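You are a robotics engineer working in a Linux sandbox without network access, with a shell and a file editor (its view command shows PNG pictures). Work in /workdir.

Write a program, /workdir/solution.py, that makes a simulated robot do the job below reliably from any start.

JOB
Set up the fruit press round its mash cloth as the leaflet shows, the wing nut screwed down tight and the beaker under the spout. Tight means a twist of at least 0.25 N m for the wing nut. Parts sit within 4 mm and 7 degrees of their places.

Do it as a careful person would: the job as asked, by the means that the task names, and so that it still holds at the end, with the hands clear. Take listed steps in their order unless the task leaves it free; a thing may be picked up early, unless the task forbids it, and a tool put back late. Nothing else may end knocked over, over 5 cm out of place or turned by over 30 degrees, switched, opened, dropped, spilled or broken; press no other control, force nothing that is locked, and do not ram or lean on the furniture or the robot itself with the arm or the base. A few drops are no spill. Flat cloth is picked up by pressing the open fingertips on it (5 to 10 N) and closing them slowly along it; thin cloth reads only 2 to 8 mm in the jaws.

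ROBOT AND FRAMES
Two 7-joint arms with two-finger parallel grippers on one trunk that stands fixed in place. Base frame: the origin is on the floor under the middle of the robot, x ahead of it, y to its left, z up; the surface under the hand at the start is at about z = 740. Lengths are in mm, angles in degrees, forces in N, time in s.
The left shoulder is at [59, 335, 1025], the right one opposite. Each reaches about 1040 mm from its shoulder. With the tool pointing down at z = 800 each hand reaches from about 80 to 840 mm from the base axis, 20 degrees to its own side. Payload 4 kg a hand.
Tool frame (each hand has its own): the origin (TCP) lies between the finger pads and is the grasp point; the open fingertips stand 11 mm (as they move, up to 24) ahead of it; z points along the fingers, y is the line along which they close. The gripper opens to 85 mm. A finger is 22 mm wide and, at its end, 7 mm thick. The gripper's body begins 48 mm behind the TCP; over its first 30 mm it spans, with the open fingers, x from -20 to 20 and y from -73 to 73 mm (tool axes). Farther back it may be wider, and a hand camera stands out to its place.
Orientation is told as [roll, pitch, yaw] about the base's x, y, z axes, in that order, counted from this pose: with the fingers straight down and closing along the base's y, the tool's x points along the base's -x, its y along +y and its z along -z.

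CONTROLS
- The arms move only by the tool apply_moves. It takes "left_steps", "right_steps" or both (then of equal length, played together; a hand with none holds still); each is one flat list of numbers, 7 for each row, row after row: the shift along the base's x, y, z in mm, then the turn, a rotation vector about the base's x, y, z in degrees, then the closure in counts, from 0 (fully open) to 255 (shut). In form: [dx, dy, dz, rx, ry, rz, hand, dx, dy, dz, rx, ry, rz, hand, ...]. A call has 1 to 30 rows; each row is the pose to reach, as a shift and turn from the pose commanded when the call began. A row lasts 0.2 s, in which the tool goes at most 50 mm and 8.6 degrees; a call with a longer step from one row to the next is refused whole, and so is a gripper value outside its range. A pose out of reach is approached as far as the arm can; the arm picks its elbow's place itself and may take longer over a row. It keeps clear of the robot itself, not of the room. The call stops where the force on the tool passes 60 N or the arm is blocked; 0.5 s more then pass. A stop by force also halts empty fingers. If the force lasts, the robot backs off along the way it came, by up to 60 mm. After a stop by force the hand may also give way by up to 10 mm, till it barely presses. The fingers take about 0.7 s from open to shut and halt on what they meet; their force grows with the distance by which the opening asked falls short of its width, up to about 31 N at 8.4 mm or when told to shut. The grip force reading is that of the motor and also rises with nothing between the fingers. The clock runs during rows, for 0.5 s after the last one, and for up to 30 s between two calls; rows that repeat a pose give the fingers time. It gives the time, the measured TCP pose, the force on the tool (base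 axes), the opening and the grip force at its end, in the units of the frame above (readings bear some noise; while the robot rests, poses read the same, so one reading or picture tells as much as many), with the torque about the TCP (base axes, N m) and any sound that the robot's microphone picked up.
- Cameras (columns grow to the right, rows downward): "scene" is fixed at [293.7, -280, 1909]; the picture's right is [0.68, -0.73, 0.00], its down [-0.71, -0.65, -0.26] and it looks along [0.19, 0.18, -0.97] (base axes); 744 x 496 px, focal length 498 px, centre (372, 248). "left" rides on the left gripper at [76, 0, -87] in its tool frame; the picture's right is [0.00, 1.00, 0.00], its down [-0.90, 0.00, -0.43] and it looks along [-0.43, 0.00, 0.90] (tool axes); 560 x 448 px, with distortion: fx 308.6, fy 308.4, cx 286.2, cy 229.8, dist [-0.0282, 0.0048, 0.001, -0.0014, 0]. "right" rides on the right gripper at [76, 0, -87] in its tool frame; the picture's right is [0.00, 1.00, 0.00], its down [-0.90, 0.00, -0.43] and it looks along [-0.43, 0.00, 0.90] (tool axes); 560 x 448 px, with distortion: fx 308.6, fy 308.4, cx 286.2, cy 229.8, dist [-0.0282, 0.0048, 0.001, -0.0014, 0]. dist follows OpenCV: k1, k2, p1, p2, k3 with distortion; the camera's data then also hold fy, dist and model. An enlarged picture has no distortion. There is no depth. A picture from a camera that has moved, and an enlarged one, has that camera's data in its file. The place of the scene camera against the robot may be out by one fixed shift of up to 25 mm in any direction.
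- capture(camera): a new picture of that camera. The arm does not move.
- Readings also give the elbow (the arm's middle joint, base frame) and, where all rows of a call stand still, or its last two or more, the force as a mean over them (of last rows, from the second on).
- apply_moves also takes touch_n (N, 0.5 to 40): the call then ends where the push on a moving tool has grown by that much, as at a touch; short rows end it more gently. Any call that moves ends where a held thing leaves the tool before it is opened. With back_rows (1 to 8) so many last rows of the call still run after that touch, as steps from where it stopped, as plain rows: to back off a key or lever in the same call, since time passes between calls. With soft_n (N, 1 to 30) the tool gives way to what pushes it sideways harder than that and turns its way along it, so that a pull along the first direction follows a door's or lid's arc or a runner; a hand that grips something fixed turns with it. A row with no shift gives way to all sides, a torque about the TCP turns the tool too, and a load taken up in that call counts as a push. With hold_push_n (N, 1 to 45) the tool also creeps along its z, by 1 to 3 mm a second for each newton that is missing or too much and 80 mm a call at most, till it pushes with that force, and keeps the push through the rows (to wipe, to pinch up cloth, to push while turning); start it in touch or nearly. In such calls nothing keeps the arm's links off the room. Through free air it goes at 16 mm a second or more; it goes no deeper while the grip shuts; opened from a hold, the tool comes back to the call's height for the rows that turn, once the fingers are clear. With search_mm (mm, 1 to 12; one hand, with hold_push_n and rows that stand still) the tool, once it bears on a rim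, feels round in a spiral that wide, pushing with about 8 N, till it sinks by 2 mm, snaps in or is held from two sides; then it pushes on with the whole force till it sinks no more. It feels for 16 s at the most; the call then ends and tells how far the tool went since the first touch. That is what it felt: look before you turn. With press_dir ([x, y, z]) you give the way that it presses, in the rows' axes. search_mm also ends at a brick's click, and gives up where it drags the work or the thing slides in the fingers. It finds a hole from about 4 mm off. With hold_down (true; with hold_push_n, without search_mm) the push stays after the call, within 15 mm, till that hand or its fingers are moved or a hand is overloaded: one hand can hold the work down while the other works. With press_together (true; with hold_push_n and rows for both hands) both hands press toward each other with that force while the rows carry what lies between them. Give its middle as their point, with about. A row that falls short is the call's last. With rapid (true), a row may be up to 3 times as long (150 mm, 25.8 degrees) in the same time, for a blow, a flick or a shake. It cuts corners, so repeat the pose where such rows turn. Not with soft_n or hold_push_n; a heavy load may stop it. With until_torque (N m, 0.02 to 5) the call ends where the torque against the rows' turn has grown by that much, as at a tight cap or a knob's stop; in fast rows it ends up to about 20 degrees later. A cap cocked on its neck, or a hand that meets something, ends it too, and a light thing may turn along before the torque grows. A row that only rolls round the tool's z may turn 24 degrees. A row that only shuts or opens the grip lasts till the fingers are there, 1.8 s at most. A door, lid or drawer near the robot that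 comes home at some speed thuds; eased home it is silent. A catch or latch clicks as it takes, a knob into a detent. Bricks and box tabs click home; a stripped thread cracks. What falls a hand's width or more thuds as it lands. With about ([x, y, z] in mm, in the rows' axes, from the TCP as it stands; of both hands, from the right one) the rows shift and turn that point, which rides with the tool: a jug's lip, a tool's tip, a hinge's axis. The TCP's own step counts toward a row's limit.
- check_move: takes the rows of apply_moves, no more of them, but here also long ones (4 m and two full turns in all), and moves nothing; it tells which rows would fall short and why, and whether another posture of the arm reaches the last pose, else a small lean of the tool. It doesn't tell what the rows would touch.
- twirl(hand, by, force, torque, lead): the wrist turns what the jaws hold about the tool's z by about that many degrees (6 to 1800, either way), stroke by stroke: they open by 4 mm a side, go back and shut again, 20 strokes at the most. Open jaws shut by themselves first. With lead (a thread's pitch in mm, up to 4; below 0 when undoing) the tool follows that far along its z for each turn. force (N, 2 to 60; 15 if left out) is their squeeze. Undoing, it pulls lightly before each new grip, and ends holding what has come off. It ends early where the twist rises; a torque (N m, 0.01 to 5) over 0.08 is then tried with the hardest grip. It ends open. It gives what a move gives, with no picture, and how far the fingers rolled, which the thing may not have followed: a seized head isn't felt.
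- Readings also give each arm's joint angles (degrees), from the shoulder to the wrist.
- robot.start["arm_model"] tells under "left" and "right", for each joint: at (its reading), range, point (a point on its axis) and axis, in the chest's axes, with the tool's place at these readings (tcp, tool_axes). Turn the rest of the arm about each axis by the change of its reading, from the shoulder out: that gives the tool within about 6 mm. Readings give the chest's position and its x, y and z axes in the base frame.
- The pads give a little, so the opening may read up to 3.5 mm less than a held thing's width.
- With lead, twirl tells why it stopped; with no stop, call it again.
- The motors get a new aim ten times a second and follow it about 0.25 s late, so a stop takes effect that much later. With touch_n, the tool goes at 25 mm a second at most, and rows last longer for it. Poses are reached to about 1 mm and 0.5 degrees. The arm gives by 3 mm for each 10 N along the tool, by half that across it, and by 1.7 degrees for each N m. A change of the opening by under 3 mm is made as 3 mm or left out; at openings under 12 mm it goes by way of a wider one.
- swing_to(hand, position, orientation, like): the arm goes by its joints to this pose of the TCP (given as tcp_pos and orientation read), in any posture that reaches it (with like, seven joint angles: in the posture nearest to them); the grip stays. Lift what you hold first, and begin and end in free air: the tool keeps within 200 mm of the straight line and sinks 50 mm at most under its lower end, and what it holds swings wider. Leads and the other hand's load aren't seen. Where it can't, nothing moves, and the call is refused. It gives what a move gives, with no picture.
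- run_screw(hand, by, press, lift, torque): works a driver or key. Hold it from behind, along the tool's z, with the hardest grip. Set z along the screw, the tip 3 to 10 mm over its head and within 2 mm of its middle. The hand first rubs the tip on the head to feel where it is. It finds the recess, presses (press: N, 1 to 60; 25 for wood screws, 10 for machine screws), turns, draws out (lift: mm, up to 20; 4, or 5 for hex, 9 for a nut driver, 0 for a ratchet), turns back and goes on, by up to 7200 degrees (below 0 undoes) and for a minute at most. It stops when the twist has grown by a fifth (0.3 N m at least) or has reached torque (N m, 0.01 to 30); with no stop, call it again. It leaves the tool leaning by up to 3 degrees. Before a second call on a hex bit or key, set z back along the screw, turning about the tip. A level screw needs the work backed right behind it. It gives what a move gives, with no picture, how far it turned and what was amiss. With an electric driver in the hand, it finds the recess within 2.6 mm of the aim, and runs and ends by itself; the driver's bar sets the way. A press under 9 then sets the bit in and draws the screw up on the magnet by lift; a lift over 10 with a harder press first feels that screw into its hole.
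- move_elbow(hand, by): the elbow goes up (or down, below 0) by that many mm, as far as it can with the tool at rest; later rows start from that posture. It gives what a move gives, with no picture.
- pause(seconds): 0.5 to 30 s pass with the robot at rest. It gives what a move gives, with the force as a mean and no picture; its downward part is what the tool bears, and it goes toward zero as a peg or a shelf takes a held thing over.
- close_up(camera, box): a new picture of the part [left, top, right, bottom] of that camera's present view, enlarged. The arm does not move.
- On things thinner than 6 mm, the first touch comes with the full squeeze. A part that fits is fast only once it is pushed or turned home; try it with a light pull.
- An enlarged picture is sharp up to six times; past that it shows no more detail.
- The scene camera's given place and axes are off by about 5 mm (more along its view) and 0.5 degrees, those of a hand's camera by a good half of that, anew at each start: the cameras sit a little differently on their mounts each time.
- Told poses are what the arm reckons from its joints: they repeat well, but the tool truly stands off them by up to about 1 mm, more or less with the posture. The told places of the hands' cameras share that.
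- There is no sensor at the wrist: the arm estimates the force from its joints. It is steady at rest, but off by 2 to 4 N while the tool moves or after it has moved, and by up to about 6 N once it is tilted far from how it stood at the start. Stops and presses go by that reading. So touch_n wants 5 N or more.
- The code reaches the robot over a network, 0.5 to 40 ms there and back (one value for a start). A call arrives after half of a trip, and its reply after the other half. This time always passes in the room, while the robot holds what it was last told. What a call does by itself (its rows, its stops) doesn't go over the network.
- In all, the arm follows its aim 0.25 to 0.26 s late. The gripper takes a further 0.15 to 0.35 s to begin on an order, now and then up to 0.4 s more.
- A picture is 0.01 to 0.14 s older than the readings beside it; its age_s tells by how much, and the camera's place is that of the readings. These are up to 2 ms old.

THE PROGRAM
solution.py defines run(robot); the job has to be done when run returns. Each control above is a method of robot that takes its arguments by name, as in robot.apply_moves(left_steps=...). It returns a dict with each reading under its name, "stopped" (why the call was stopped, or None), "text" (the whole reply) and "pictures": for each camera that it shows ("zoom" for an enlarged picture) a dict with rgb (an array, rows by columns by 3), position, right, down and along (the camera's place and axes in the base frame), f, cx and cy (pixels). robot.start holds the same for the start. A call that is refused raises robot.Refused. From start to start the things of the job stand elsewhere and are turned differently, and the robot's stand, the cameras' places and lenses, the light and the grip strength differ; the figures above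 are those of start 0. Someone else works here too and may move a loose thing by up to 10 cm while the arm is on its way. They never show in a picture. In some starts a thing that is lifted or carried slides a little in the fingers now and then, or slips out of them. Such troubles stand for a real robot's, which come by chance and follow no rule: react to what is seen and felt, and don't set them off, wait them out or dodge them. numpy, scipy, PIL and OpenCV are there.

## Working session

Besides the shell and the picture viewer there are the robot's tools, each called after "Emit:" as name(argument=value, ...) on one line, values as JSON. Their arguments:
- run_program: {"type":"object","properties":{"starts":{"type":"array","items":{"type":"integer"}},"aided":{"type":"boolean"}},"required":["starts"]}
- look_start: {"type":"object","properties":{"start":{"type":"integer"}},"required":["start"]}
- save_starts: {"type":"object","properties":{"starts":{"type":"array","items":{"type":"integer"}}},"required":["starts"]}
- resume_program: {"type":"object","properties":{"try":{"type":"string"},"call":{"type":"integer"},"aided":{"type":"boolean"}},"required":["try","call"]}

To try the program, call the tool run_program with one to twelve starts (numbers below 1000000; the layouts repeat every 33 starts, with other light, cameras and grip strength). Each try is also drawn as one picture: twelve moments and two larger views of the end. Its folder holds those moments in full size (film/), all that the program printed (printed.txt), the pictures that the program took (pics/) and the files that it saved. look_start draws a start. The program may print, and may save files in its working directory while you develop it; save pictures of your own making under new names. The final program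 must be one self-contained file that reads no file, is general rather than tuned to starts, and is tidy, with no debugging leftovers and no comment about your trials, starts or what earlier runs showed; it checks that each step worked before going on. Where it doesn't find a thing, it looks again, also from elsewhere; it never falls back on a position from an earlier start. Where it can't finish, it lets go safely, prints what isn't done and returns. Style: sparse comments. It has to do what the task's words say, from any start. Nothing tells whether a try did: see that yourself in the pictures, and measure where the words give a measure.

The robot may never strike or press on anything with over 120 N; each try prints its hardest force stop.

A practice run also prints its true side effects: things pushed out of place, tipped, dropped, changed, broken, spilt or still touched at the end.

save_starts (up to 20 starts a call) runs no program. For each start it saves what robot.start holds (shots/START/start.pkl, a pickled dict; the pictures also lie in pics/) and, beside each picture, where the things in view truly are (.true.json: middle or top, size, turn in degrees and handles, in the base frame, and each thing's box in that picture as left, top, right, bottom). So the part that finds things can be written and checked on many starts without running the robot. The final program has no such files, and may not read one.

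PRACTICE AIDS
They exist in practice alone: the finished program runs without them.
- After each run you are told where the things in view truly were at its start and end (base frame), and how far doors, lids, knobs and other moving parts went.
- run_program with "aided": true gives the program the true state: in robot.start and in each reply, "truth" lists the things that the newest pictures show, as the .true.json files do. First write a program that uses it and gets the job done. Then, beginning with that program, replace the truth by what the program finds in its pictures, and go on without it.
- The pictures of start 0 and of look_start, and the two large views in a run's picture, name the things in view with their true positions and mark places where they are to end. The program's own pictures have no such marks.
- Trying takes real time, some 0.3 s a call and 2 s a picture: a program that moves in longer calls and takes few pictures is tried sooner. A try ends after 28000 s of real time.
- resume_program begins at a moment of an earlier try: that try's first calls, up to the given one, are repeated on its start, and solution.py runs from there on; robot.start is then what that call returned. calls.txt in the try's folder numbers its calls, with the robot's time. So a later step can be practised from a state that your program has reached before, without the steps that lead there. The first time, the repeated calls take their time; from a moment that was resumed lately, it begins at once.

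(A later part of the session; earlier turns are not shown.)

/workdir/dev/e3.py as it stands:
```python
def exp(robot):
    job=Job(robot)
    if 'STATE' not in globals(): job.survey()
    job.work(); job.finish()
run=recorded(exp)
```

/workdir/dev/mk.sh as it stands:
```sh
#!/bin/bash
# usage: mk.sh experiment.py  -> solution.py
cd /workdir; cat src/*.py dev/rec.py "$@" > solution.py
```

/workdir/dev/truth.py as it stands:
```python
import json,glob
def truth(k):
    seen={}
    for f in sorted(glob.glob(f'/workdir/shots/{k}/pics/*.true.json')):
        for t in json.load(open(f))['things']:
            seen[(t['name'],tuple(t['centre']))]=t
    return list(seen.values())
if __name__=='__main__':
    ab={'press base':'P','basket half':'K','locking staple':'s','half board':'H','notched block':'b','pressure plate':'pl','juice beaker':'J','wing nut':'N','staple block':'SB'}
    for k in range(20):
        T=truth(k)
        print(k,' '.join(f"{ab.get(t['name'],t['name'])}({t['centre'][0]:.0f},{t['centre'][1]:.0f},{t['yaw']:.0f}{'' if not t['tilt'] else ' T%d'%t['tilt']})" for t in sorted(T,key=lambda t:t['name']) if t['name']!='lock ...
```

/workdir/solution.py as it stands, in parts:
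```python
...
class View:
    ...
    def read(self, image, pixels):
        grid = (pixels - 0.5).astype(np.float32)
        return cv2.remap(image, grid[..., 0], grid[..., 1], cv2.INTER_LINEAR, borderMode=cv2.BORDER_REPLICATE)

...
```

```bash
cd /workdir && cat src/70_handle.py src/75_nut.py
```

```text
# ---------------------------------------------------------------- taking parts and putting them down

GRIPPED = np.array([0.7, 0.6, 0.5, 0.8, 1.0, 0.8])
STILL = np.array([0.12, 0.12, 0.12, 0.2, 0.2, 0.2])
SAGGED = np.array([0.4, 0.4, 5.0, 0.8, 2.0, 0.8])
SLID = np.array([2.0, 1.0, 3.0, 2.0, 5.0, 2.0])


class Handler(Workplace):
    def pictures(self, arm, thing):
        """The hand's view, and an enlarged one as well if the thing is small."""
        views = [arm.look()]
        if thing.kind is STAPLE:
            pose = views[0].tool @ arm.hold if thing is arm.load else thing.pose
            views.append(arm.look(apply(pose, (0, 0, -12)), 32))
        return views

    def confirm(self, arm, thing):
        """Fits a thing that is about to be taken to a fresh view; raises if it is not there."""
        views, screens = self.pictures(arm, thing), screens_of(self.things, thing)
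        before, nearby = thing.pose, np.maximum(0.4 * leeway(thing), [0, 0, 0.3, 0.1, 0.1, 0])
        fit = settle(views, thing, screens, nearby, 2.5)
        if fit < 0.5:
            found = Thing(thing.kind, before)
            sweep_table(views[:1], found, screens, 12, 12)
            fit, thing.pose = max((fit, thing.pose), (settle(views, found, screens, nearby, 2.5) - 0.08, found.pose),
                                  key=lambda option: option[0])
        colours, _ = self.colours_of(views[:1], thing)
        note(f"confirm {thing.kind.name} {difference(before, thing.pose)} e{fit:.2f} c{colours:.2f}")  # dev
        sketch(views, [thing], "confirm")  # dev
        least_colours = -1 if self.on_press(thing) else 0.05 if thing.kind in (NUT, STAPLE) else 0.5
        if fit < 0.33 or colours < least_colours:
            thing.pose = before
            raise Setback(f"the {thing.kind.name} is not where it was")
        return views[0]

    def lift(self, arm, spot):
        """Lifts the load straight up, or back along the spot's way in if something stands over it."""
        start, others = arm.aim, [thing for thing in self.things if thing is not arm.load]
        way = np.array([(0, 0, 25), (0, 0, LIFT)])
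        balls = hand_balls(arm.gap, arm.load.shape, arm.hold)
        if spot.place and clearance(arm.side, [raised(start, z) for z in (25, 35, LIFT)], balls, others).min() < -1:
            way = spot.way_in[::-1]
        if any(arm.glide(shift(*offset) @ start, 5, touch=12) for offset in way[:-1]) \
                or arm.glide(shift(*way[-1]) @ start, 10):
            name = arm.load.kind.name
            if arm.holding:
                arm.glide(start, 5, touch=12)
                self.let_go(arm, 4)
            raise Setback(f"the {name} did not come up")
        arm.take_bearing()

    def take(self, move):
        arm, grip, thing = self.arms[move.side], move.grip, move.thing
        on_thing = inverse(thing.pose) @ move.source @ grip.pose
        opening = pick_opening(arm.side, thing.pose @ on_thing, grip.width, self.things)[1]
        arm.ask_gap(opening)
        self.travel(arm, raised(thing.pose @ on_thing, LIFT))
        view = self.confirm(arm, thing)
        aim = thing.pose @ on_thing @ inverse(view.tool) @ arm.pose
        met = arm.glide(raised(aim, 32), 8) or arm.glide(aim, 5, touch=8)
        if not met:
            arm.set_gap(grip.width - 5 if thing.kind is BEAKER else 0)
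        note(f"  gripped {met} gap {arm.gap} of {grip.width} force {arm.force} off {difference(aim, arm.pose)}")  # dev
        if met or abs(arm.gap - grip.width) > 3.4:
            thing.bad_grips.append(grip.pose)
            arm.set_gap(opening)
            arm.glide(raised(aim, LIFT), 8)
            raise Setback(f"the fingers did not get hold of the {thing.kind.name}")
        thing.pose, thing.place = thing.pose @ on_thing @ inverse(grip.pose), None
        arm.load, arm.grip, arm.hold = thing, grip, inverse(grip.pose)
        fit, arm.hold = self.fit_hold(arm, self.pictures(arm, thing), arm.hold, GRIPPED, 2.5)
        note(f"  grasp {difference(np.eye(4), arm.hold @ arm.grip.pose)} e{fit:.2f}")  # dev
        self.lift(arm, move.spot)
        self.check_hold(arm, self.pictures(arm, thing))

    def fit_hold(self, arm, views, hold, spread, reach):
        """How well the load fits the views when it may differ so much from this hold, and the hold found."""
        thing, tool = arm.load, views[0].tool
        hanging = tool @ shift(z=fingertip(arm.gap) - 6) @ turn(y=np.degrees(np.arctan2(-tool[2, 0], -tool[2, 2])))
        thing.pose = tool @ hold
        motion, fit = refine(views, [thing], spread, screens_of(self.things, thing), hanging, reach)
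        return fit, inverse(tool) @ motion @ thing.pose

    def check_hold(self, arm, views):
        """Measures anew how the load sits in the fingers, in which it may have slid down or swung."""
        thing, tool = arm.load, views[0].tool
        pads = tool @ shift(z=fingertip(arm.gap) - 6)
        down = unit(tool[2, 1] * tool[:3, 1] - UP)
        swung = [shift(*5 * down) @ nudge(pads, [0, 0, 0, 0, angle, 0]) @ tool @ arm.hold for angle in range(-25, 26, 5)]
        slid = sweep(views, thing.shape, swung, np.array([down, 0.4 * np.cross(down, tool[:3, 1])]), 10, 1.25,
                     screens_of(self.things, thing))
        guesses = (arm.hold, STILL, 0.6), (arm.hold, SAGGED, 3.0), (inverse(tool) @ slid, SLID, 2.0)
        options = [self.fit_hold(arm, views, *guess) for guess in guesses]
        fit, arm.hold = options[np.argmax([fit - doubt for (fit, _), doubt in zip(options, (0, 0.1, 0.2))])]
        thing.pose = tool @ arm.hold
        note(f"  hold {difference(np.eye(4), arm.hold @ arm.grip.pose)} e{'/'.join(f'{o[0]:.2f}' for o in options)} gap {arm.gap} f {arm.force}")  # dev
        if fit < 0.2 or not arm.holding:
            raise Setback(f"the {thing.kind.name} is not in the fingers as it was")

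    def between_lugs(self, views, goal):
        """A staple's goal, moved to the middle between the two holes as these views show them."""
        lugs = [Thing(LUG, self.base.pose @ turn(z=90 - 90 * np.sign((inverse(self.base.pose) @ goal)[1, 3]))
                      @ shift(*LUG_HOLE * [k, 1], TRAY_FLOOR + LUG_TOP)) for k in (1, -1)]
        before = np.array([lug.pose[:3, 3] for lug in lugs])
        for lug in lugs:
            settle(views, lug, screens_of(self.of_kind(STAPLE)), ON_TABLE * [0.2, 0.2, 1, 1, 1, 0.1], 1.5)
        after = np.array([lug.pose[:3, 3] for lug in lugs])
        note("  lugs", apply(inverse(self.base.pose), after).ravel())  # dev
        a, b = before[1] - before[0], after[1] - after[0]
        return moved(goal, np.r_[(after - before).mean(0), np.degrees(np.cross(unit(a), unit(b))) * 0.5 * UP])

    def sight(self, arm, spot, goal):
        """The aim that would bring the load to its goal, as the hand's camera now sees the two."""
        views = self.pictures(arm, arm.load)
        self.check_hold(arm, views)
        if spot.place:
            self.check_assembly(views)
        elif spot.support:
            settle(views, spot.support, screens_of(self.things, spot.support))
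        goal = spot.follow(goal)
        if spot.place and spot.place.kind is STAPLE:
            goal = self.between_lugs(views, goal)
        sketch(views, self.assembly + [arm.load], "sight")  # dev
        return goal @ inverse(arm.load.pose) @ arm.pose

    def line_up(self, arm, spot, goal):
        """Brings the load over its seat; gives the aim at which it would sit there."""
        for attempt in range(3):
            arm.take_bearing()
            seat = self.sight(arm, spot, goal)
            error = difference(arm.aim @ arm.hold, shift(*spot.way_in[-1]) @ seat @ arm.hold)
            note(f"  line up {error} lag {difference(arm.aim, arm.pose)}")  # dev
            if np.abs(error).max() > 12:
                raise Setback(f"the {arm.load.kind.name} has shifted in the fingers")
            if np.abs(error).max() < 1.5 or attempt == 2:
                return seat
            arm.glide(shift(*spot.way_in[-1]) @ seat, 3)

    def lower(self, arm, spot, seat):
        """Lowers the load till it bears; tells how far above the seat that was."""
        top = arm.aim[2, 3] - seat[2, 3]
        heights = [top] + [z for z in (*range(46, 12, -4), 12, 10, 8, 6, 4, 2, 0.5, -1, -1) if z < top - 1]
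        stopped = arm.feel([shift(*spot.at_height(z)) @ seat for z in heights], 8)
        note(f"  lowered: {(stopped or '')[:18]} left {arm.pose[2, 3] - seat[2, 3]:.1f} force {arm.force} lag {difference(arm.aim, arm.pose)}")  # dev
        if not arm.holding:
            raise Setback(f"the {arm.load.kind.name} slipped out")
        return arm.pose[2, 3] - seat[2, 3]

    def goal_cost(self, arm, spot):
        """The cost of putting the load down at this spot as it is held now, and the best pose's index."""
        others = [thing for thing in self.things if thing is not arm.load]
        best = best_goal(arm.side, arm.load.kind, Grip(inverse(arm.hold), arm.grip.width, 0), spot, others)
        if best[1] is None and np.abs(difference(np.eye(4), arm.hold @ arm.grip.pose)).max() < 4:
            return best_goal(arm.side, arm.load.kind, arm.grip, spot, others)
        return best

    def put(self, arm, spot):
        thing, index = arm.load, self.goal_cost(arm, spot)[1]
        if index is None:
            raise Setback(f"the {thing.kind.name} cannot be put there as it is held")
        goal = spot.poses[index]
        self.travel(arm, shift(*spot.way_in[0]) @ spot.follow(goal) @ inverse(arm.hold))
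        seat = self.sight(arm, spot, goal)
        if np.abs(difference(arm.aim, shift(*spot.way_in[0]) @ seat)).max() > 6:
            raise Setback(f"the {thing.kind.name} has shifted in the fingers")
        try:
            self.seat(arm, spot, goal, seat)
        except Setback:
            for offset in spot.way_in[::-1]:
                if arm.holding and offset[2] > arm.aim[2, 3] - seat[2, 3]:
                    arm.glide(shift(*offset) @ seat, 5, touch=12)
            raise
        thing.pose = spot.follow(goal)
        if thing.kind is NUT:
            thing.pose = thing.pose @ turn(z=heading(arm.pose @ arm.hold) - heading(thing.pose))
        self.let_go(arm, spot.slack)

    def seat(self, arm, spot, goal, seat):
        for offset in spot.way_in[1:]:
            if arm.glide(shift(*offset) @ seat, 5, touch=10):
                raise Setback(f"the {arm.load.kind.name} met something on its way in")
        allowance = np.inf if not spot.place else 2.5 if spot.place.kind is BLOCK else 5.0
        for miss in ((0, 0), (1, 0), (-1, 0), (0, 1), (0, -1)):
            seat = self.line_up(arm, spot, goal)
            mark("lower")  # dev
            if self.lower(arm, spot, nudge(self.base.pose, [*miss, 0, 0, 0, 0]) @ seat) < allowance:
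                if not spot.place or spot.place.kind is not NUT or self.start_thread(arm):
                    return
            arm.glide(shift(*spot.way_in[-1]) @ seat, 5, touch=12)
        raise Misfit(f"the {arm.load.kind.name} does not go into its place")

    def start_thread(self, arm):
        """Presses the nut on while turning it a little; tells whether a light pull then finds it fast."""
        start = arm.pose
        axis = shift(*(start @ arm.hold)[:3, 3])
        arm.play([nudge(axis, [0, 0, -depth, 0, 0, -angle]) @ start
                  for depth, angle in ((2, 0), (4, 0), (4, 0), (4, 5), (4, 10), (4, 15), (4, 20))])
        pressed = arm.pose
        arm.glide(raised(arm.aim, pressed[2, 3] - arm.aim[2, 3] + 3.5), 3)
        fast = arm.pose[2, 3] - pressed[2, 3] < 1.8
        note(f"  thread: pressed {pressed[2, 3] - start[2, 3]:.1f} z {(pressed @ arm.hold)[2, 3] - TABLE:.1f} rose {arm.pose[2, 3] - pressed[2, 3]:.1f} force {arm.force}")  # dev
        arm.glide(raised(arm.aim, -3.5), 3)
        return fast

    def let_go(self, arm, slack):
        arm.set_gap(arm.grip.width + 2 * slack)
        arm.load = None
        way = way_out(arm.side, arm.pose, arm.gap, self.things)[1]
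        note(f"  let go: gap {arm.gap} force {arm.force} way {way}")  # dev
        start = arm.aim
        if arm.play([shift(*(share * way)) @ start for share in (0.04, 0.1, 0.18, 0.3, 0.45, 0.65, 0.85, 1, 1)]):
            raise Setback("the hand was caught on its way out")
        arm.take_bearing()

    def carry_out(self, move):
        """Takes a part and puts it down; a part that is still held after a setback is tried again."""
        arm = self.arms[move.side]
        self.focus = arm, move.thing.pose[:3, 3]
        self.take(move)
        for attempt in range(3):
            try:
                return self.put(arm, move.spot)
            except Setback as setback:
                if not arm.holding or attempt == 2 or isinstance(setback, Misfit):
                    move.thing.bad_grips.append(move.grip.pose)
                    raise
                note("SETBACK, trying again:", setback)  # dev

    def set_down(self, arm):
        """Puts the load back on the table, by touch alone if need be."""
        thing = arm.load
        with contextlib.suppress(Setback):
            self.check_hold(arm, self.pictures(arm, thing))
            spots = joined(self.stands(thing)) + joined(self.beds(thing))
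            for spot in [spot for spot in spots if self.goal_cost(arm, spot)[1] is not None][:1]:
                self.put(arm, spot)
        if arm.holding:
            for place in free_places(thing, self.things, 8):
                over = from_course(arm.side, np.r_[place, TABLE + 150, arm.course[3:]])[0]
                over[:2, 3] += place - apply(over @ arm.hold, thing.shape.middle)[:2]
                if strain(arm.side, np.array([over, raised(over, -130)]), True).max() < 1:
                    with contextlib.suppress(Setback):
                        self.travel(arm, over)
                        break
            arm.glide(raised(arm.aim, TABLE + 15 - arm.aim[2, 3]), 5, touch=8)
            self.focus = arm, arm.pose[:3, 3]
            thing.pose = arm.pose @ arm.hold
            self.let_go(arm, 8)
        self.back_off(arm)

    def back_off(self, arm):
        """Lifts the hand clear after a setback and takes note of a load that is gone."""
        self.rig.call("pause", seconds=1.0)
        arm.aim = arm.pose
        if arm.load and not arm.holding:
            self.things.remove(arm.load)
            self.focus, arm.load = (arm, arm.pose[:3, 3]), None
        others = [thing for thing in self.things if thing is not arm.load]
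        if clearance(arm.side, [arm.pose], hand_balls(arm.gap, arm.load and arm.load.shape, arm.hold), others)[0] < 4:
            way = 40 * UP if arm.load else way_out(arm.side, arm.pose, arm.gap, others)[1]
            arm.glide(shift(*way) @ arm.aim, 5, touch=15)


# ---------------------------------------------------------------- screwing the nut down

SPANNER_GAP = 48.0
LAST_ROLL = 105.0
TIGHT = 0.7  # N m, with room for the error of the reading
ON_SPINDLE = np.array([0.4, 0.4, 5.0, 0.3, 0.3, 8.0])


class Spanner:
    """The half-open fingers astride the nut's hub: rolled about the tool's axis, they push on both wings."""

    def __init__(self, side, axis, lean):
        self.side, self.lean = side, lean
        self.lift = 40 + 0.6 * lean
        self.level = tool_pose(axis + (NUT_SEAT + 12) * UP, bearing(side, axis) + 180, lean)
        self.level = self.level @ shift(z=6 - fingertip(SPANNER_GAP))
        worst = strain(side, np.array([self.pose(0), self.pose(0, True)])).max()
        self.cost = (lean / 20) ** 2 + 2 * worst ** 2 + 10 * max(worst - 0.9, 0)

    def pose(self, roll, lifted=False):
        return raised(self.level @ turn(z=roll), self.lift * lifted)

    def rolls(self, start, end, step, lifted=False):
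        return [self.pose(roll, lifted) for roll in np.linspace(start, end, int(abs(end - start) / step) + 2)]

    def meets_wings(self, nut):
        """The roll, early in the wrist's range, at which the fingers come to the wings."""
        return wrap(heading(self.level) - heading(nut.pose) + 57 + 10, 180) - 10


class Fitter(Handler):
    def locate_nut(self, arm, nut):
        """Fits the nut's turn and height on the spindle to a fresh view; tells the height."""
        views = [arm.look()]
        self.check_assembly(views, nut)
        screens, foot = screens_of(self.things, nut), self.base.pose
        poses = [foot @ shift(z=NUT_SEAT + z) @ turn(z=yaw) for z in (0, 4, 8, 12) for yaw in range(0, 180, 5)]
        nut.pose = sweep(views, nut.shape, poses, np.eye(3)[:2], 0, 1.5, screens)
        fit = settle(views, nut, screens, ON_SPINDLE, 2.0)
        sketch(views, self.assembly + [nut], "nut")  # dev
        note(f"  nut at {(inverse(foot) @ nut.pose)[:3, 3]} yaw {heading(nut.pose):.0f} e{fit:.2f}")  # dev
        if fit < 0.3:
            raise Setback("the wing nut is not on the spindle")
        return nut.pose[2, 3] - TABLE

    def choose_spanner(self):
        return min((Spanner(side, self.base.pose[:3, 3], lean) for side in self.arms for lean in range(0, 29, 2)),
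                   key=lambda spanner: spanner.cost + 0.2 * self.arms[spanner.side].parked)

    def stroke(self, arm, spanner, start, stride, twists):
        """One stroke from above the nut and back; tells whether the nut is tight, and the roll reached."""
        if arm.glide(spanner.pose(start), 5, touch=8):
            arm.glide(spanner.pose(start, True), 8)
            raise Setback("the fingers landed on the wing nut")
        roll, wary, twist = start, 0, 0.0
        while roll < LAST_ROLL - 3 and twist < TIGHT:
            goal = roll + 5 if wary else min(roll + stride, LAST_ROLL)
            rolls = spanner.rolls(roll, goal, 8 + stride / 18)
            stopped = arm.play(rolls[-1:]) if wary else arm.play(rolls, until_torque=0.5)
            if stopped and "torque grew" not in stopped:
                raise Setback(f"the hand was stopped at the wing nut: {stopped}")
            roll = (roll + goal) / 2 + heading(inverse(spanner.pose((roll + goal) / 2)) @ arm.aim)
            twists.append(arm.reading("wrist_torque")[2])
            twist = twists[-1] - np.median(twists)
            wary = 6 if stopped or twist > 0.3 else max(wary - 1, 0)
            if wary:  # dev
                note(f"   roll {roll:.0f} {(stopped or '')[:18]} twist {twist:.2f} F {arm.force} gap {arm.gap} lag {difference(arm.aim, arm.pose)}")  # dev
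        note(f"  stroke {start:.0f}..{roll:.0f} {np.array(twists[-9:])} {self.rig.readings['clock']}")  # dev
        tight = twist >= TIGHT
        back = spanner.rolls(roll, roll - (45 if tight else 25), 7)
        if arm.play(back + [raised(back[-1], spanner.lift * share) for share in (0.2, 0.6, 1, 1)]):
            raise Setback("the hand was caught at the wing nut")
        return tight, roll

    def screw_down(self, nut):
        """Turns the nut until it is tight, or no longer comes down; tells whether it is tight."""
        spanner = self.choose_spanner()
        arm = self.arms[spanner.side]
        self.focus = arm, nut.pose[:3, 3]
        note(f"=== screw {arm.name} lean {spanner.lean} cost {spanner.cost:.2f}")  # dev
        arm.ask_gap(SPANNER_GAP)
        self.travel(arm, spanner.pose(spanner.meets_wings(nut) - 35, True))
        height, twists = self.locate_nut(arm, nut), [0.0]
        spanner = Spanner(arm.side, self.base.pose[:3, 3], spanner.lean)
        start = spanner.meets_wings(nut) - 35
        arm.glide(spanner.pose(start, True), 8)
        for count in range(24):
            near_seat = height - count % 4 < NUT_SEAT + 3.5
            tight, roll = self.stroke(arm, spanner, start, 24 if near_seat else 220, twists)
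            if tight or count % 4 == 3:
                before, height = height, self.locate_nut(arm, nut)
                if tight or height > before - 1.5:
                    return tight and height < NUT_SEAT + 4
            start = roll - 215
            if arm.play(spanner.rolls(roll - 25, start, 22, True)):
                raise Setback("the hand was stopped over the wing nut")
        return False
```

```bash
cd /workdir && cat src/80_job.py dev/rec.py dev/res.py dev/ed.py; ls dev
```

```text
# ---------------------------------------------------------------- the job

MOST_SETBACKS = 14
MOST_SETBACKS = 6  # dev


class Job(Fitter):
    def __init__(self, robot):
        super().__init__(robot)
        self.tight = False

    def open_places(self, step):
        return [place for place in step if not any(thing.place is place for thing in self.things)]

    def choose(self, places):
        """The next move toward these places, such that the step's other place is also served well."""
        kind = places[0].kind
        parts = [thing for thing in self.of_kind(kind) if not thing.place]
        if not parts:
            raise Setback(f"no {places[0].name} is in sight")
        for thing in filter(self.on_press, parts):
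            parts, places = [thing], [self.nearest_place(thing, places)]
        sides = {side: 0.2 * arm.parked for side, arm in self.arms.items()}
        for thing in parts:
            move = thing.toppled and kind is not STAPLE and self.stand_up(thing, sides)
            if move:
                return move
        spots = {place: place.spots(self.base) for place in places}
        moves = {(thing, place): choose_way(thing, spots[place], self.things, sides)
                 for thing in parts for place in places}
        costs = {pair: move.cost if move else 9.0 for pair, move in moves.items()}
        pairs = min((list(zip(chosen, order)) for chosen in itertools.permutations(parts, min(len(parts), len(places)))
                     for order in itertools.permutations(places)), key=lambda pairs: sum(costs[pair] for pair in pairs))
        thing, place = min(pairs, key=costs.get)
        move = self.better_way(thing, spots[place], sides, moves[thing, place])
        if move is None:
            raise Setback(f"the {place.name} cannot be brought to its place")
        return move

    def stand_up(self, thing, sides):
        """The next move toward setting a toppled part upright, or None."""
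        stands = joined(self.stands(thing))
        return (choose_way(thing, stands, self.things, sides)
                or choose_detour(thing, self.beds(thing), stands, self.things, sides))

    def better_way(self, thing, spots, sides, move):
        """The move itself, or, if it is a hard one or there is none, the first of an easier way."""
        bound = move.cost - 1.5 if move else np.inf
        if thing.kind is STAPLE:
            for placed in filter(self.on_press, self.of_kind(STAPLE)):
                move = choose_way(placed, spots, self.things, sides, bound) or move
        if bound > 2 and (thing.kind is not STAPLE or thing.toppled):
            move = choose_detour(thing, self.stands(thing), spots, self.things, sides, bound) or move
        if move is None and thing.kind is STAPLE:
            move = choose_detour(thing, self.beds(thing), spots, self.things, sides)
        return move or thing.toppled and self.stand_up(thing, sides) or None

    def nearest_place(self, thing, places):
        return min(places, key=lambda place: sum(misfit(place, inverse(self.base.pose) @ thing.pose)))

    def serve(self, places):
        """Moves one part and sees how it sits."""
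        move = self.choose(places)
        arm, thing, place = self.arms[move.side], move.thing, move.spot.place
        note(f"=== {place.name if place else 'detour ' + thing.kind.name} {arm.name} cost {move.cost:.1f} width {move.grip.width} lean {180 - tilt(move.source @ move.grip.pose):.0f} clock {self.rig.readings['clock']}")  # dev
        self.carry_out(move)
        if place:
            views = self.pictures(arm, thing)
            self.check_assembly(views)
            if not self.inspect(views, thing, place):
                raise Setback(f"the {place.name} does not seem to sit right")
            thing.place = place

    def review_press(self, arm):
        """Looks at the press from several sides and settles which of the latest parts are in their places."""
        views = self.base_views([arm]) or self.base_views([self.arms[-arm.side]])
        self.find_press(views)
        begun = [step for step in STEPS if len(self.open_places(step)) < len(step)]
        for thing in self.things:
            if begun and thing.place in begun[-1] and not self.inspect(views, thing, thing.place):
                thing.place = None
        for thing in self.things:
            places = [place for place in self.next_places() if place.kind is thing.kind]
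            if places and not thing.place and self.on_press(thing):
                place = self.nearest_place(thing, places)
                thing.place = place if self.inspect(views, thing, place) else None
        self.refresh(views)

    def next_places(self):
        return next(filter(None, map(self.open_places, STEPS)), [])

    def recover(self, thoroughly):
        """Empties the hands and brings the map up to date."""
        for arm in self.arms.values():
            if not arm.parked:
                self.back_off(arm)
            if arm.load:
                self.set_down(arm)
        arm, near = self.focus
        self.review_press(arm)
        self.look_again(arm, near, thoroughly)

    def advance(self):
        """Does the next thing that is due; tells whether there was any."""
        nuts = [thing for thing in self.of_kind(NUT) if thing.place]
        mark("step")  # dev
        if nuts and not self.tight:
            self.tight = self.screw_down(nuts[0])
            if not self.tight:
                if nuts[0].pose[2, 3] > TABLE + NUT_SEAT + 9.5:
                    nuts[0].place = None
                    self.serve(self.next_places())
                raise Setback("the wing nut has not come down tight")
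        elif self.next_places():
            self.serve(self.next_places())
        else:
            return False
        return True

    def work(self):
        self.focus = self.rig.arms[0], self.base.pose[:3, 3]
        in_a_row = 0
        for _ in range(MOST_SETBACKS):
            try:
                if in_a_row:
                    mark("recover")  # dev
                    self.recover(in_a_row > 1)
                while self.advance():
                    in_a_row = 0
                return
            except Setback as setback:
                in_a_row += 1
                print(f"Setback: {setback}")
                note(f"SETBACK {setback}")  # dev

    def finish(self):
        """Lets go of anything still held, takes the hands away and tells what is not done."""
        for arm in self.arms.values():
            try:
                if not arm.parked:
                    self.back_off(arm)
                if arm.load:
                    self.set_down(arm)
                self.park(arm)
            except Setback as setback:
                print(f"Setback: {setback}")
        undone = [place.name for step in STEPS for place in self.open_places(step)]
        undone += [] if self.tight else ["tightening the wing nut"]
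        print("Not done: " + ", ".join(undone) if undone else "The fruit press is set up.")


def run(robot):
    job = Job(robot)
    try:
        job.survey()
        job.work()
    except Setback as setback:
        print(f"Setback: {setback}")
    job.finish()
import pickle, time, traceback, os, base64, zlib, sys
class Recorder:
    def __init__(s, robot):
        s._r=robot; s.start=robot.start; s.Refused=robot.Refused; s.log=[('start',{},robot.start,0)]; s.t0=time.time(); s.n=0
    def __getattr__(s, name):
        def f(**kw):
            s.n+=1
            try: r=getattr(s._r,name)(**kw)
            except s.Refused as e:
                s.log.append((name,kw,('refused',str(e)),time.time()-s.t0)); raise
            s.log.append((name,kw,r,time.time()-s.t0)); return r
        return f
    def dump(s): pickle.dump(s.log,open('log.pkl','wb'))
KINDS={k.name:k for k in (BASE,LEAFLET,BASKET,HOLDER,BOARD,BLOCK,PLATE,BEAKER,NUT,STAPLE,UNSEEN)}
PLACES=[p for st in STEPS for p in st]
DEV={'job':None,'marks':{},'rec':None}
def state_of(job):
    T=job.things
    arms={a.name:dict(closure=a.closure,aim=a.aim,hold=a.hold,parked=a.parked,load=T.index(a.load) if a.load in T else None,
        grip=a.grip and (a.grip.pose,a.grip.width,a.grip.cost),camera=dict(a.camera.__dict__)) for a in job.rig.arms}
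    return pickle.dumps(dict(things=[(t.kind.name,t.pose,PLACES.index(t.place) if t.place else None) for t in T],arms=arms,readings={k:v for k,v in job.rig.readings.items() if k!='pictures'}))
def restore(job,blob):
    st=pickle.loads(blob); job.things=[]
    for n,T,p in st['things']:
        t=Thing(KINDS[n],T); t.place=None if p is None else PLACES[p]; job.things.append(t)
    job.rig.readings=st['readings']
    for a in job.rig.arms:
        d=dict(st['arms'][a.name]); a.camera.__dict__.update(d.pop('camera')); l=d.pop('load'); g=d.pop('grip')
        a.__dict__.update(d); a.load=None if l is None else job.things[l]; a.grip=g and Grip(*g)
def _note(*a):
    with open('notes.txt','a') as f: print(f"[{DEV['rec'].n}]",*a,file=f)
def _mark(name):
    if DEV['job'] is not None:
        DEV['marks'][DEV['rec'].n]=(name,state_of(DEV['job'])); _note('MARK',name)
def _sketch(views,things,name):
    for j,v in enumerate(views):
        s=1.5; im=cv2.resize(v.rgb,None,fx=s,fy=s,interpolation=cv2.INTER_CUBIC)
        for k,t in enumerate(things):
            idx=v.visible(t.shape,t.pose,screens_of(things,t))
            for q in v.project(apply(t.pose,t.shape.points[idx]))*s-0.5:
                cv2.circle(im,(int(q[0]*16),int(q[1]*16)),12,(255,255,0) if k==len(things)-1 else (0,255,255),-1,cv2.LINE_AA,4)
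        cv2.imwrite(f"sk_{DEV['rec'].n:03d}_{name}{j}.jpg",im[...,::-1],[1,88])
def recorded(fn):
    def run(robot):
        global note,mark,sketch
        r=DEV['rec']=Recorder(robot); r.n=globals().get('FIRST_CALL',0); note,mark,sketch=_note,_mark,_sketch
        init=Workplace.__init__
        def spy(self,robot):
            if 'STATE' in globals(): robot.start=dict(pickle.loads(zlib.decompress(base64.b64decode(STATE)))['readings'])
            init(self,robot); DEV['job']=self
            if 'STATE' in globals(): restore(self,zlib.decompress(base64.b64decode(STATE)))
        Workplace.__init__=spy
        try: fn(r)
        except Exception: traceback.print_exc(file=sys.stdout); _note(traceback.format_exc())
        finally:
            r.dump(); pickle.dump(DEV['marks'],open('marks.pkl','wb')); print('calls',r.n,'real time',round(time.time()-r.t0),'cpu',round(time.process_time()))
    return run
# usage: res.py RUNDIR CALL exp.py -> solution.py that resumes from that mark
import sys,pickle,base64,zlib,subprocess
run,call,exp=sys.argv[1],int(sys.argv[2]),sys.argv[3]
m=pickle.load(open(run+'/marks.pkl','rb'))
subprocess.run(['/workdir/dev/mk.sh',exp])
open('/workdir/solution.py','a').write(f"\nFIRST_CALL={call}\nSTATE={base64.b64encode(zlib.compress(m[call][1]))!r}\n")
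print(m[call][0])
def sub(p,a,b,n=1):
    p='/workdir/src/'+p if not p.startswith('/') else p
    s=open(p).read(); assert s.count(a)>=1,(p,a); open(p,'w').write(s.replace(a,b) if n==0 else s.replace(a,b,n))
def between(p,a,b,new):
    p='/workdir/src/'+p; s=open(p).read(); i=s.index(a); j=s.index(b,i) if b else len(s); open(p,'w').write(s[:i]+new+s[j:])
b2.pkl
b3.pkl
base.py
bundle.py
calls.py
core.py
e1.py
e2.py
e3.py
e4.py
e5.py
e6.py
e7.py
e8.py
ed.py
lib0.py
mk.sh
models0.py
mont.py
rec.py
rect.py
res.py
rv.py
sk.py
t_cal.py
t_drops.py
t_find.py
t_hold.py
t_lying.py
t_plan.py
t_scores.py
t_survey.py
truth.py
```

```bash
cd /workdir && cat dev/t_plan.py && timeout 550 python dev/t_plan.py 1 2>&1 | tail -40
```

```text
exec(open('/workdir/dev/base.py').read())
import types
class Fake:
    start={f'{s}_{k}':v for s in SIDES for k,v in (('tcp_pos',[400,0,1000]),('orientation',[0,0,0]))}
def leaf(k):
    return []
for k in map(int,sys.argv[1:]):
    job=Job(Fake()); job.things=[Thing(KK[n],T) for n,T in tposes(k)]; out=[]; t0=time.time()
    if not job.of_kind(HOLDER):
        a,b=job.of_kind(STAPLE); job.things.append(Thing(HOLDER,shift(*(a.pose[:2,3]+b.pose[:2,3])/2,TABLE)@turn(z=heading(a.pose))))
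    while job.next_places() and len(out)<25:
        P=job.next_places()
        try: m=job.choose(P)
        except Setback as e:
            out.append(f'{P[0].name[:5]}:NONE'); c=[t for t in job.of_kind(P[0].kind) if not t.place]
            if not c: c=[Thing(P[0].kind,np.eye(4))]; job.things+=c
            c[0].place=P[0]; c[0].pose=job.base.pose@P[0].pose; continue
        t=m.thing; j=best_goal(m.side,t.kind,m.grip,m.spot,[x for x in job.things if x is not t])[1]
        t.pose=m.spot.poses[j]; t.place=m.spot.place; T=t.pose@m.grip.pose
        out.append(f"{t.place.name[:3] if t.place else 'VIA'}:{'L' if m.side>0 else 'R'}{m.cost:.1f}/{180-tilt(T):.0f}"+(f'w{m.grip.width}' if m.grip.width in(6,80) else ''))
    sp=job.choose_spanner()
    print(k,' '.join(out),f'span {sp.lean} {sp.cost:.1f} {time.time()-t0:.0f}s',flush=True)
1 bas:L0.8/24 bas:L2.7/40 sta:R1.9/16 sta:R4.4/32w6 hal:R2.6/32 hal:R3.9/40 low:R1.1/16 low:L1.4/20 upp:R3.0/40 upp:R3.5/24 pre:R1.5/24 win:R1.0/24 bea:L0.7/24 span 24 1.8 26s
```

```bash
cd /workdir && cat dev/base.py dev/t_lying.py dev/t_survey.py; ls shots
```

```text
import sys,pickle,json,glob,time
for f in sorted(glob.glob('/workdir/src/*.py')): exec(compile(open(f).read(),f,'exec'))
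np.set_printoptions(suppress=True,linewidth=200,precision=2)
sys.path.insert(0,'/workdir/dev')
from truth import truth
NAMES={'press base':('base',(0,27.5)),'basket half':('basket',(-32.5,0)),'half board':('board',(-27.5,0)),'notched block':('block',(0,0)),'pressure plate':('plate',(0,0)),'juice beaker':('beaker',(0,0)),'wing nut':('nut',(0,0)),'staple block':('holder',(0,0)),'locking staple':('staple',(0,0))}
def tpose(t):
    n,o=NAMES[t['name']]
    return n,shift(*t['centre'][:2],t['foot_top_z'][0]+(22 if n=='staple' else 0))@turn(z=t['yaw'])@shift(*o)
def tposes(k): return [tpose(t) for t in truth(k) if t['name'] in NAMES]
def save(ims,out,cols=2):
    ims=[np.dstack([i]*3) if i.ndim==2 else i for i in ims]
    w=max(i.shape[1] for i in ims);h=max(i.shape[0] for i in ims)
    rows=(len(ims)+cols-1)//cols
    W=np.zeros((h*rows,w*cols,3),np.uint8)
    for j,i in enumerate(ims): W[(j//cols)*h:(j//cols)*h+i.shape[0],(j%cols)*w:(j%cols)*w+i.shape[1]]=i
    cv2.imwrite(out,W[...,::-1])
def overlay(v,items,col=(0,255,255),s=1,im=None):
    if im is None: im=cv2.resize(v.rgb,None,fx=s,fy=s,interpolation=cv2.INTER_CUBIC)
    for sh,T in items:
        idx=v.visible(sh,T)
        for q in v.project(apply(T,sh.points[idx]))*s-0.5:
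            cv2.circle(im,(int(q[0]*16),int(q[1]*16)),10,col,-1,cv2.LINE_AA,4)
    return im
def toolof(st,c):
    T=shift(*st[c+'_tcp_pos']); T[:3,:3]=Rotation.from_euler('xyz',st[c+'_orientation'],degrees=True).as_matrix()@DOWNWARD; return T
def start_views(k):
    st=pickle.load(open(f'/workdir/shots/{k}/start.pkl','rb')); V=[]
    for c in ('left','right'):
        v=View(st['pictures'][c],Camera()); v.tool=toolof(st,c); v.screens=[(gripper_shape(85),v.tool,3.)]; v.learn_cast(); V.append(v)
    return V

KK=dict(base=BASE,basket=BASKET,board=BOARD,block=BLOCK,plate=PLATE,beaker=BEAKER,nut=NUT,holder=HOLDER,staple=STAPLE)

def load_views(run,cams=None):
    L=pickle.load(open(run+'/log.pkl','rb')); V=[]; st=L[0][2]; cams=cams or {c:Camera() for c in('left','right','scene')}
    for n,kw,r,t in L[1:]:
        if isinstance(r,tuple): continue
        if 'clock' in r: st=r
        if n in('capture','close_up'):
            c=kw['camera']; v=View(list(r['pictures'].values())[0],cams[c]); v.kind=n; v.name=c
            if c!='scene':
                v.tool=toolof(st,c); v.gap=st[c+'_finger_gap']; v.screens=[(gripper_shape(round(v.gap)),v.tool,3.)]
            V.append(v)
    return V

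KINDS={k.name:k for k in (BASE,LEAFLET,BASKET,HOLDER,BOARD,BLOCK,PLATE,BEAKER,NUT,STAPLE,UNSEEN)}
PLACES=[p for st in STEPS for p in st]
def rundir(r): return sorted(glob.glob(f"/workdir/runs/{r}") or glob.glob(f"/workdir/runs/{r}*"))[0]
class Run:
    def __init__(s,r):
        s.dir=rundir(r); s.log=pickle.load(open(s.dir+'/log.pkl','rb')); s.marks=pickle.load(open(s.dir+'/marks.pkl','rb'))
        src=open(s.dir+'/solution.py').read(); s.first=int(src.split('FIRST_CALL=')[1].split()[0]) if '\nFIRST_CALL=' in src else 0
    def state(s,n):
        m=max([k for k in s.marks if k<=n] or [min(s.marks)]); st=pickle.loads(s.marks[m][1]); things=[]
        for name,T,p in st['things']:
            t=Thing(KINDS[name],T); t.place=None if p is None else PLACES[p]; things.append(t)
        cams={}
        for a,d in st['arms'].items():
            cams[a]=Camera(); cams[a].__dict__.update(d['camera'])
        return things,cams,st['arms']
    def reading(s,n):
        for name,kw,r,t in s.log[:n-s.first+1][::-1]:
            if not isinstance(r,tuple) and 'left_tcp_pos' in r: return r
    def view(s,n,cams=None):
        name,kw,r,t=s.log[n-s.first]; c=kw['camera']; cams=cams or s.state(n)[1]
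        v=View(list(r['pictures'].values())[0],cams[c]); st=s.reading(n); v.name=c; v.kind=name; v.n=n
        v.tool=v.told@cams[c].tool; v.tcp=toolof(st,c); v.gap=st[c+'_finger_gap']; v.screens=[(gripper_shape(round(v.gap)),v.tool,1.5)]
        return v
    def pics(s): return [i+s.first for i,l in enumerate(s.log) if l[0] in('capture','close_up')]
def draw(v,things,s=2,box=None):
    im=cv2.resize(v.rgb,None,fx=s,fy=s,interpolation=cv2.INTER_CUBIC)
    for k,t in enumerate(things):
        idx=v.visible(t.shape,t.pose,screens_of(things,t))
        for q in v.project(apply(t.pose,t.shape.points[idx]))*s-0.5:
            cv2.circle(im,(int(q[0]*16),int(q[1]*16)),14,(255,255,0) if k==len(things)-1 else (0,255,255),-1,cv2.LINE_AA,4)
    if box is not None: im=im[int(box[1]*s):int(box[3]*s),int(box[0]*s):int(box[2]*s)]
    return im
exec(open('/workdir/dev/base.py').read())
class Fake:
    start={f'{s}_{k}':v for s in SIDES for k,v in (('tcp_pos',[400,0,1000]),('orientation',[0,0,0]))}
rng=np.random.default_rng(int(sys.argv[1]))
for name,ri in [a.split(':') for a in sys.argv[2:]]:
  K=KK[name]; ri=int(ri)
  for rep in range(3):
    k=int(rng.integers(20))
    job=Job(Fake()); job.things=[Thing(KK[n],T) for n,T in tposes(k)]; out=[]; t0=time.time()
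    if not job.of_kind(HOLDER):
        a,b=job.of_kind(STAPLE); job.things.append(Thing(HOLDER,shift(*(a.pose[:2,3]+b.pose[:2,3])/2,TABLE)@turn(z=heading(a.pose))))
    while job.next_places()[0].kind is not K or len(job.next_places())>1:
        P=job.next_places()[0]; c=[t for t in job.of_kind(P.kind) if not t.place]
        if not c: c=[Thing(P.kind,np.eye(4))]; job.things+=c
        c[0].place=P; c[0].pose=job.base.pose@P.pose
    c=[t for t in job.of_kind(K) if not t.place]
    if not c: continue
    t=c[0]; p0=t.pose[:2,3].copy()
    for _ in range(200):
        t.pose=shift(*(p0+rng.normal(0,60,2)),TABLE)@turn(z=rng.uniform(0,360))@K.rests[ri]
        if not job.on_press(t) and all(o.shape.distance(apply(inverse(o.pose)@t.pose,t.shape.points)).min()>1 for o in job.things if o is not t): break
    at=t.pose[:2,3].round(); P=job.next_places()
    while not t.place and len(out)<5 and job.next_places()==P:
        try: m=job.choose(P)
        except Setback as e: out.append('NONE'); break
        u=m.thing; j=best_goal(m.side,u.kind,m.grip,m.spot,[x for x in job.things if x is not u])[1]
        l0=180-tilt(m.source@m.grip.pose)
        u.pose=m.spot.poses[j]; u.place=m.spot.place; T=u.pose@m.grip.pose
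        if m.spot.support and not u.place: u.pose=raised(u.pose,-4)
        out.append(f"{'*' if u is not t else ''}{'PLACE' if u.place else 'bed' if u.toppled else 'stand'}:{'L' if m.side>0 else 'R'}{m.cost:.1f}/{l0:.0f}>{180-tilt(T):.0f}w{m.grip.width}")
    print(name,ri,k,at,' '.join(out),f'{time.time()-t0:.0f}s',flush=True)
# replays the survey on logged views
exec(open('/workdir/dev/base.py').read())
class Fake:
    start={f'{s}_{k}':v for s in SIDES for k,v in (('tcp_pos',[400,0,1000]),('orientation',[0,0,0]))}
LINES=[]; note=lambda *a: LINES.append(' '.join(map(str,a)))
for r in sys.argv[1:]:
    d=rundir(r); k=int(d.split('start')[1]); job=Job(Fake()); cams={a.name:a.camera for a in job.rig.arms}; cams['scene']=Camera()
    V=[v for v in load_views(d,cams) if v.name!='scene'][:14]; LINES.clear(); t0=time.time()
    for v in V[:8]: v.learn_cast()
    job.table_views=lambda variant=0: [] if variant else V[:8]
    job.base_views=lambda arms: V[8:]
    try: job.survey()
    except Exception as e: print('EXC',repr(e))
    T=[(KK[n],P) for n,P in tposes(k)] if k<20 else []
    miss=[K.name for K in (LEAFLET,STAPLE,*LOOSE) if job.missing(K)]
    bad=[(t.kind.name,t.pose[:2,3].round()) for t in job.things if any(K is t.kind for K,P in T) and not any(K is t.kind and np.linalg.norm(P[:2,3]-t.pose[:2,3])<4 for K,P in T)]
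    nut=sorted((tuple(map(float,re.search(r'e(\S+) c(\S+) n(\S+)',l).groups())) for l in LINES if l.startswith('  wing nut')),key=lambda a:-a[0]*a[1]*min(a[2]/.5,1))
    err=[(job.base.pose-P)[:2,3] for K,P in T if K is BASE]; bf=[round(float(settle([v],Thing(BASE,job.base.pose),screens_of(job.things,job.base),np.full(6,.01),.4)),2) for v in V[8:]]
    print(r,'missing',miss,'bad',bad,'base',err,bf,f'{time.time()-t0:.0f}s',flush=True)
0
1
10
11
12
13
14
15
16
17
18
19
2
3
4
5
6
7
8
9
```

```bash
cd /workdir && dev/mk.sh dev/e3.py && python -c "import ast;ast.parse(open('solution.py').read())"
```

```text
(no output)
```

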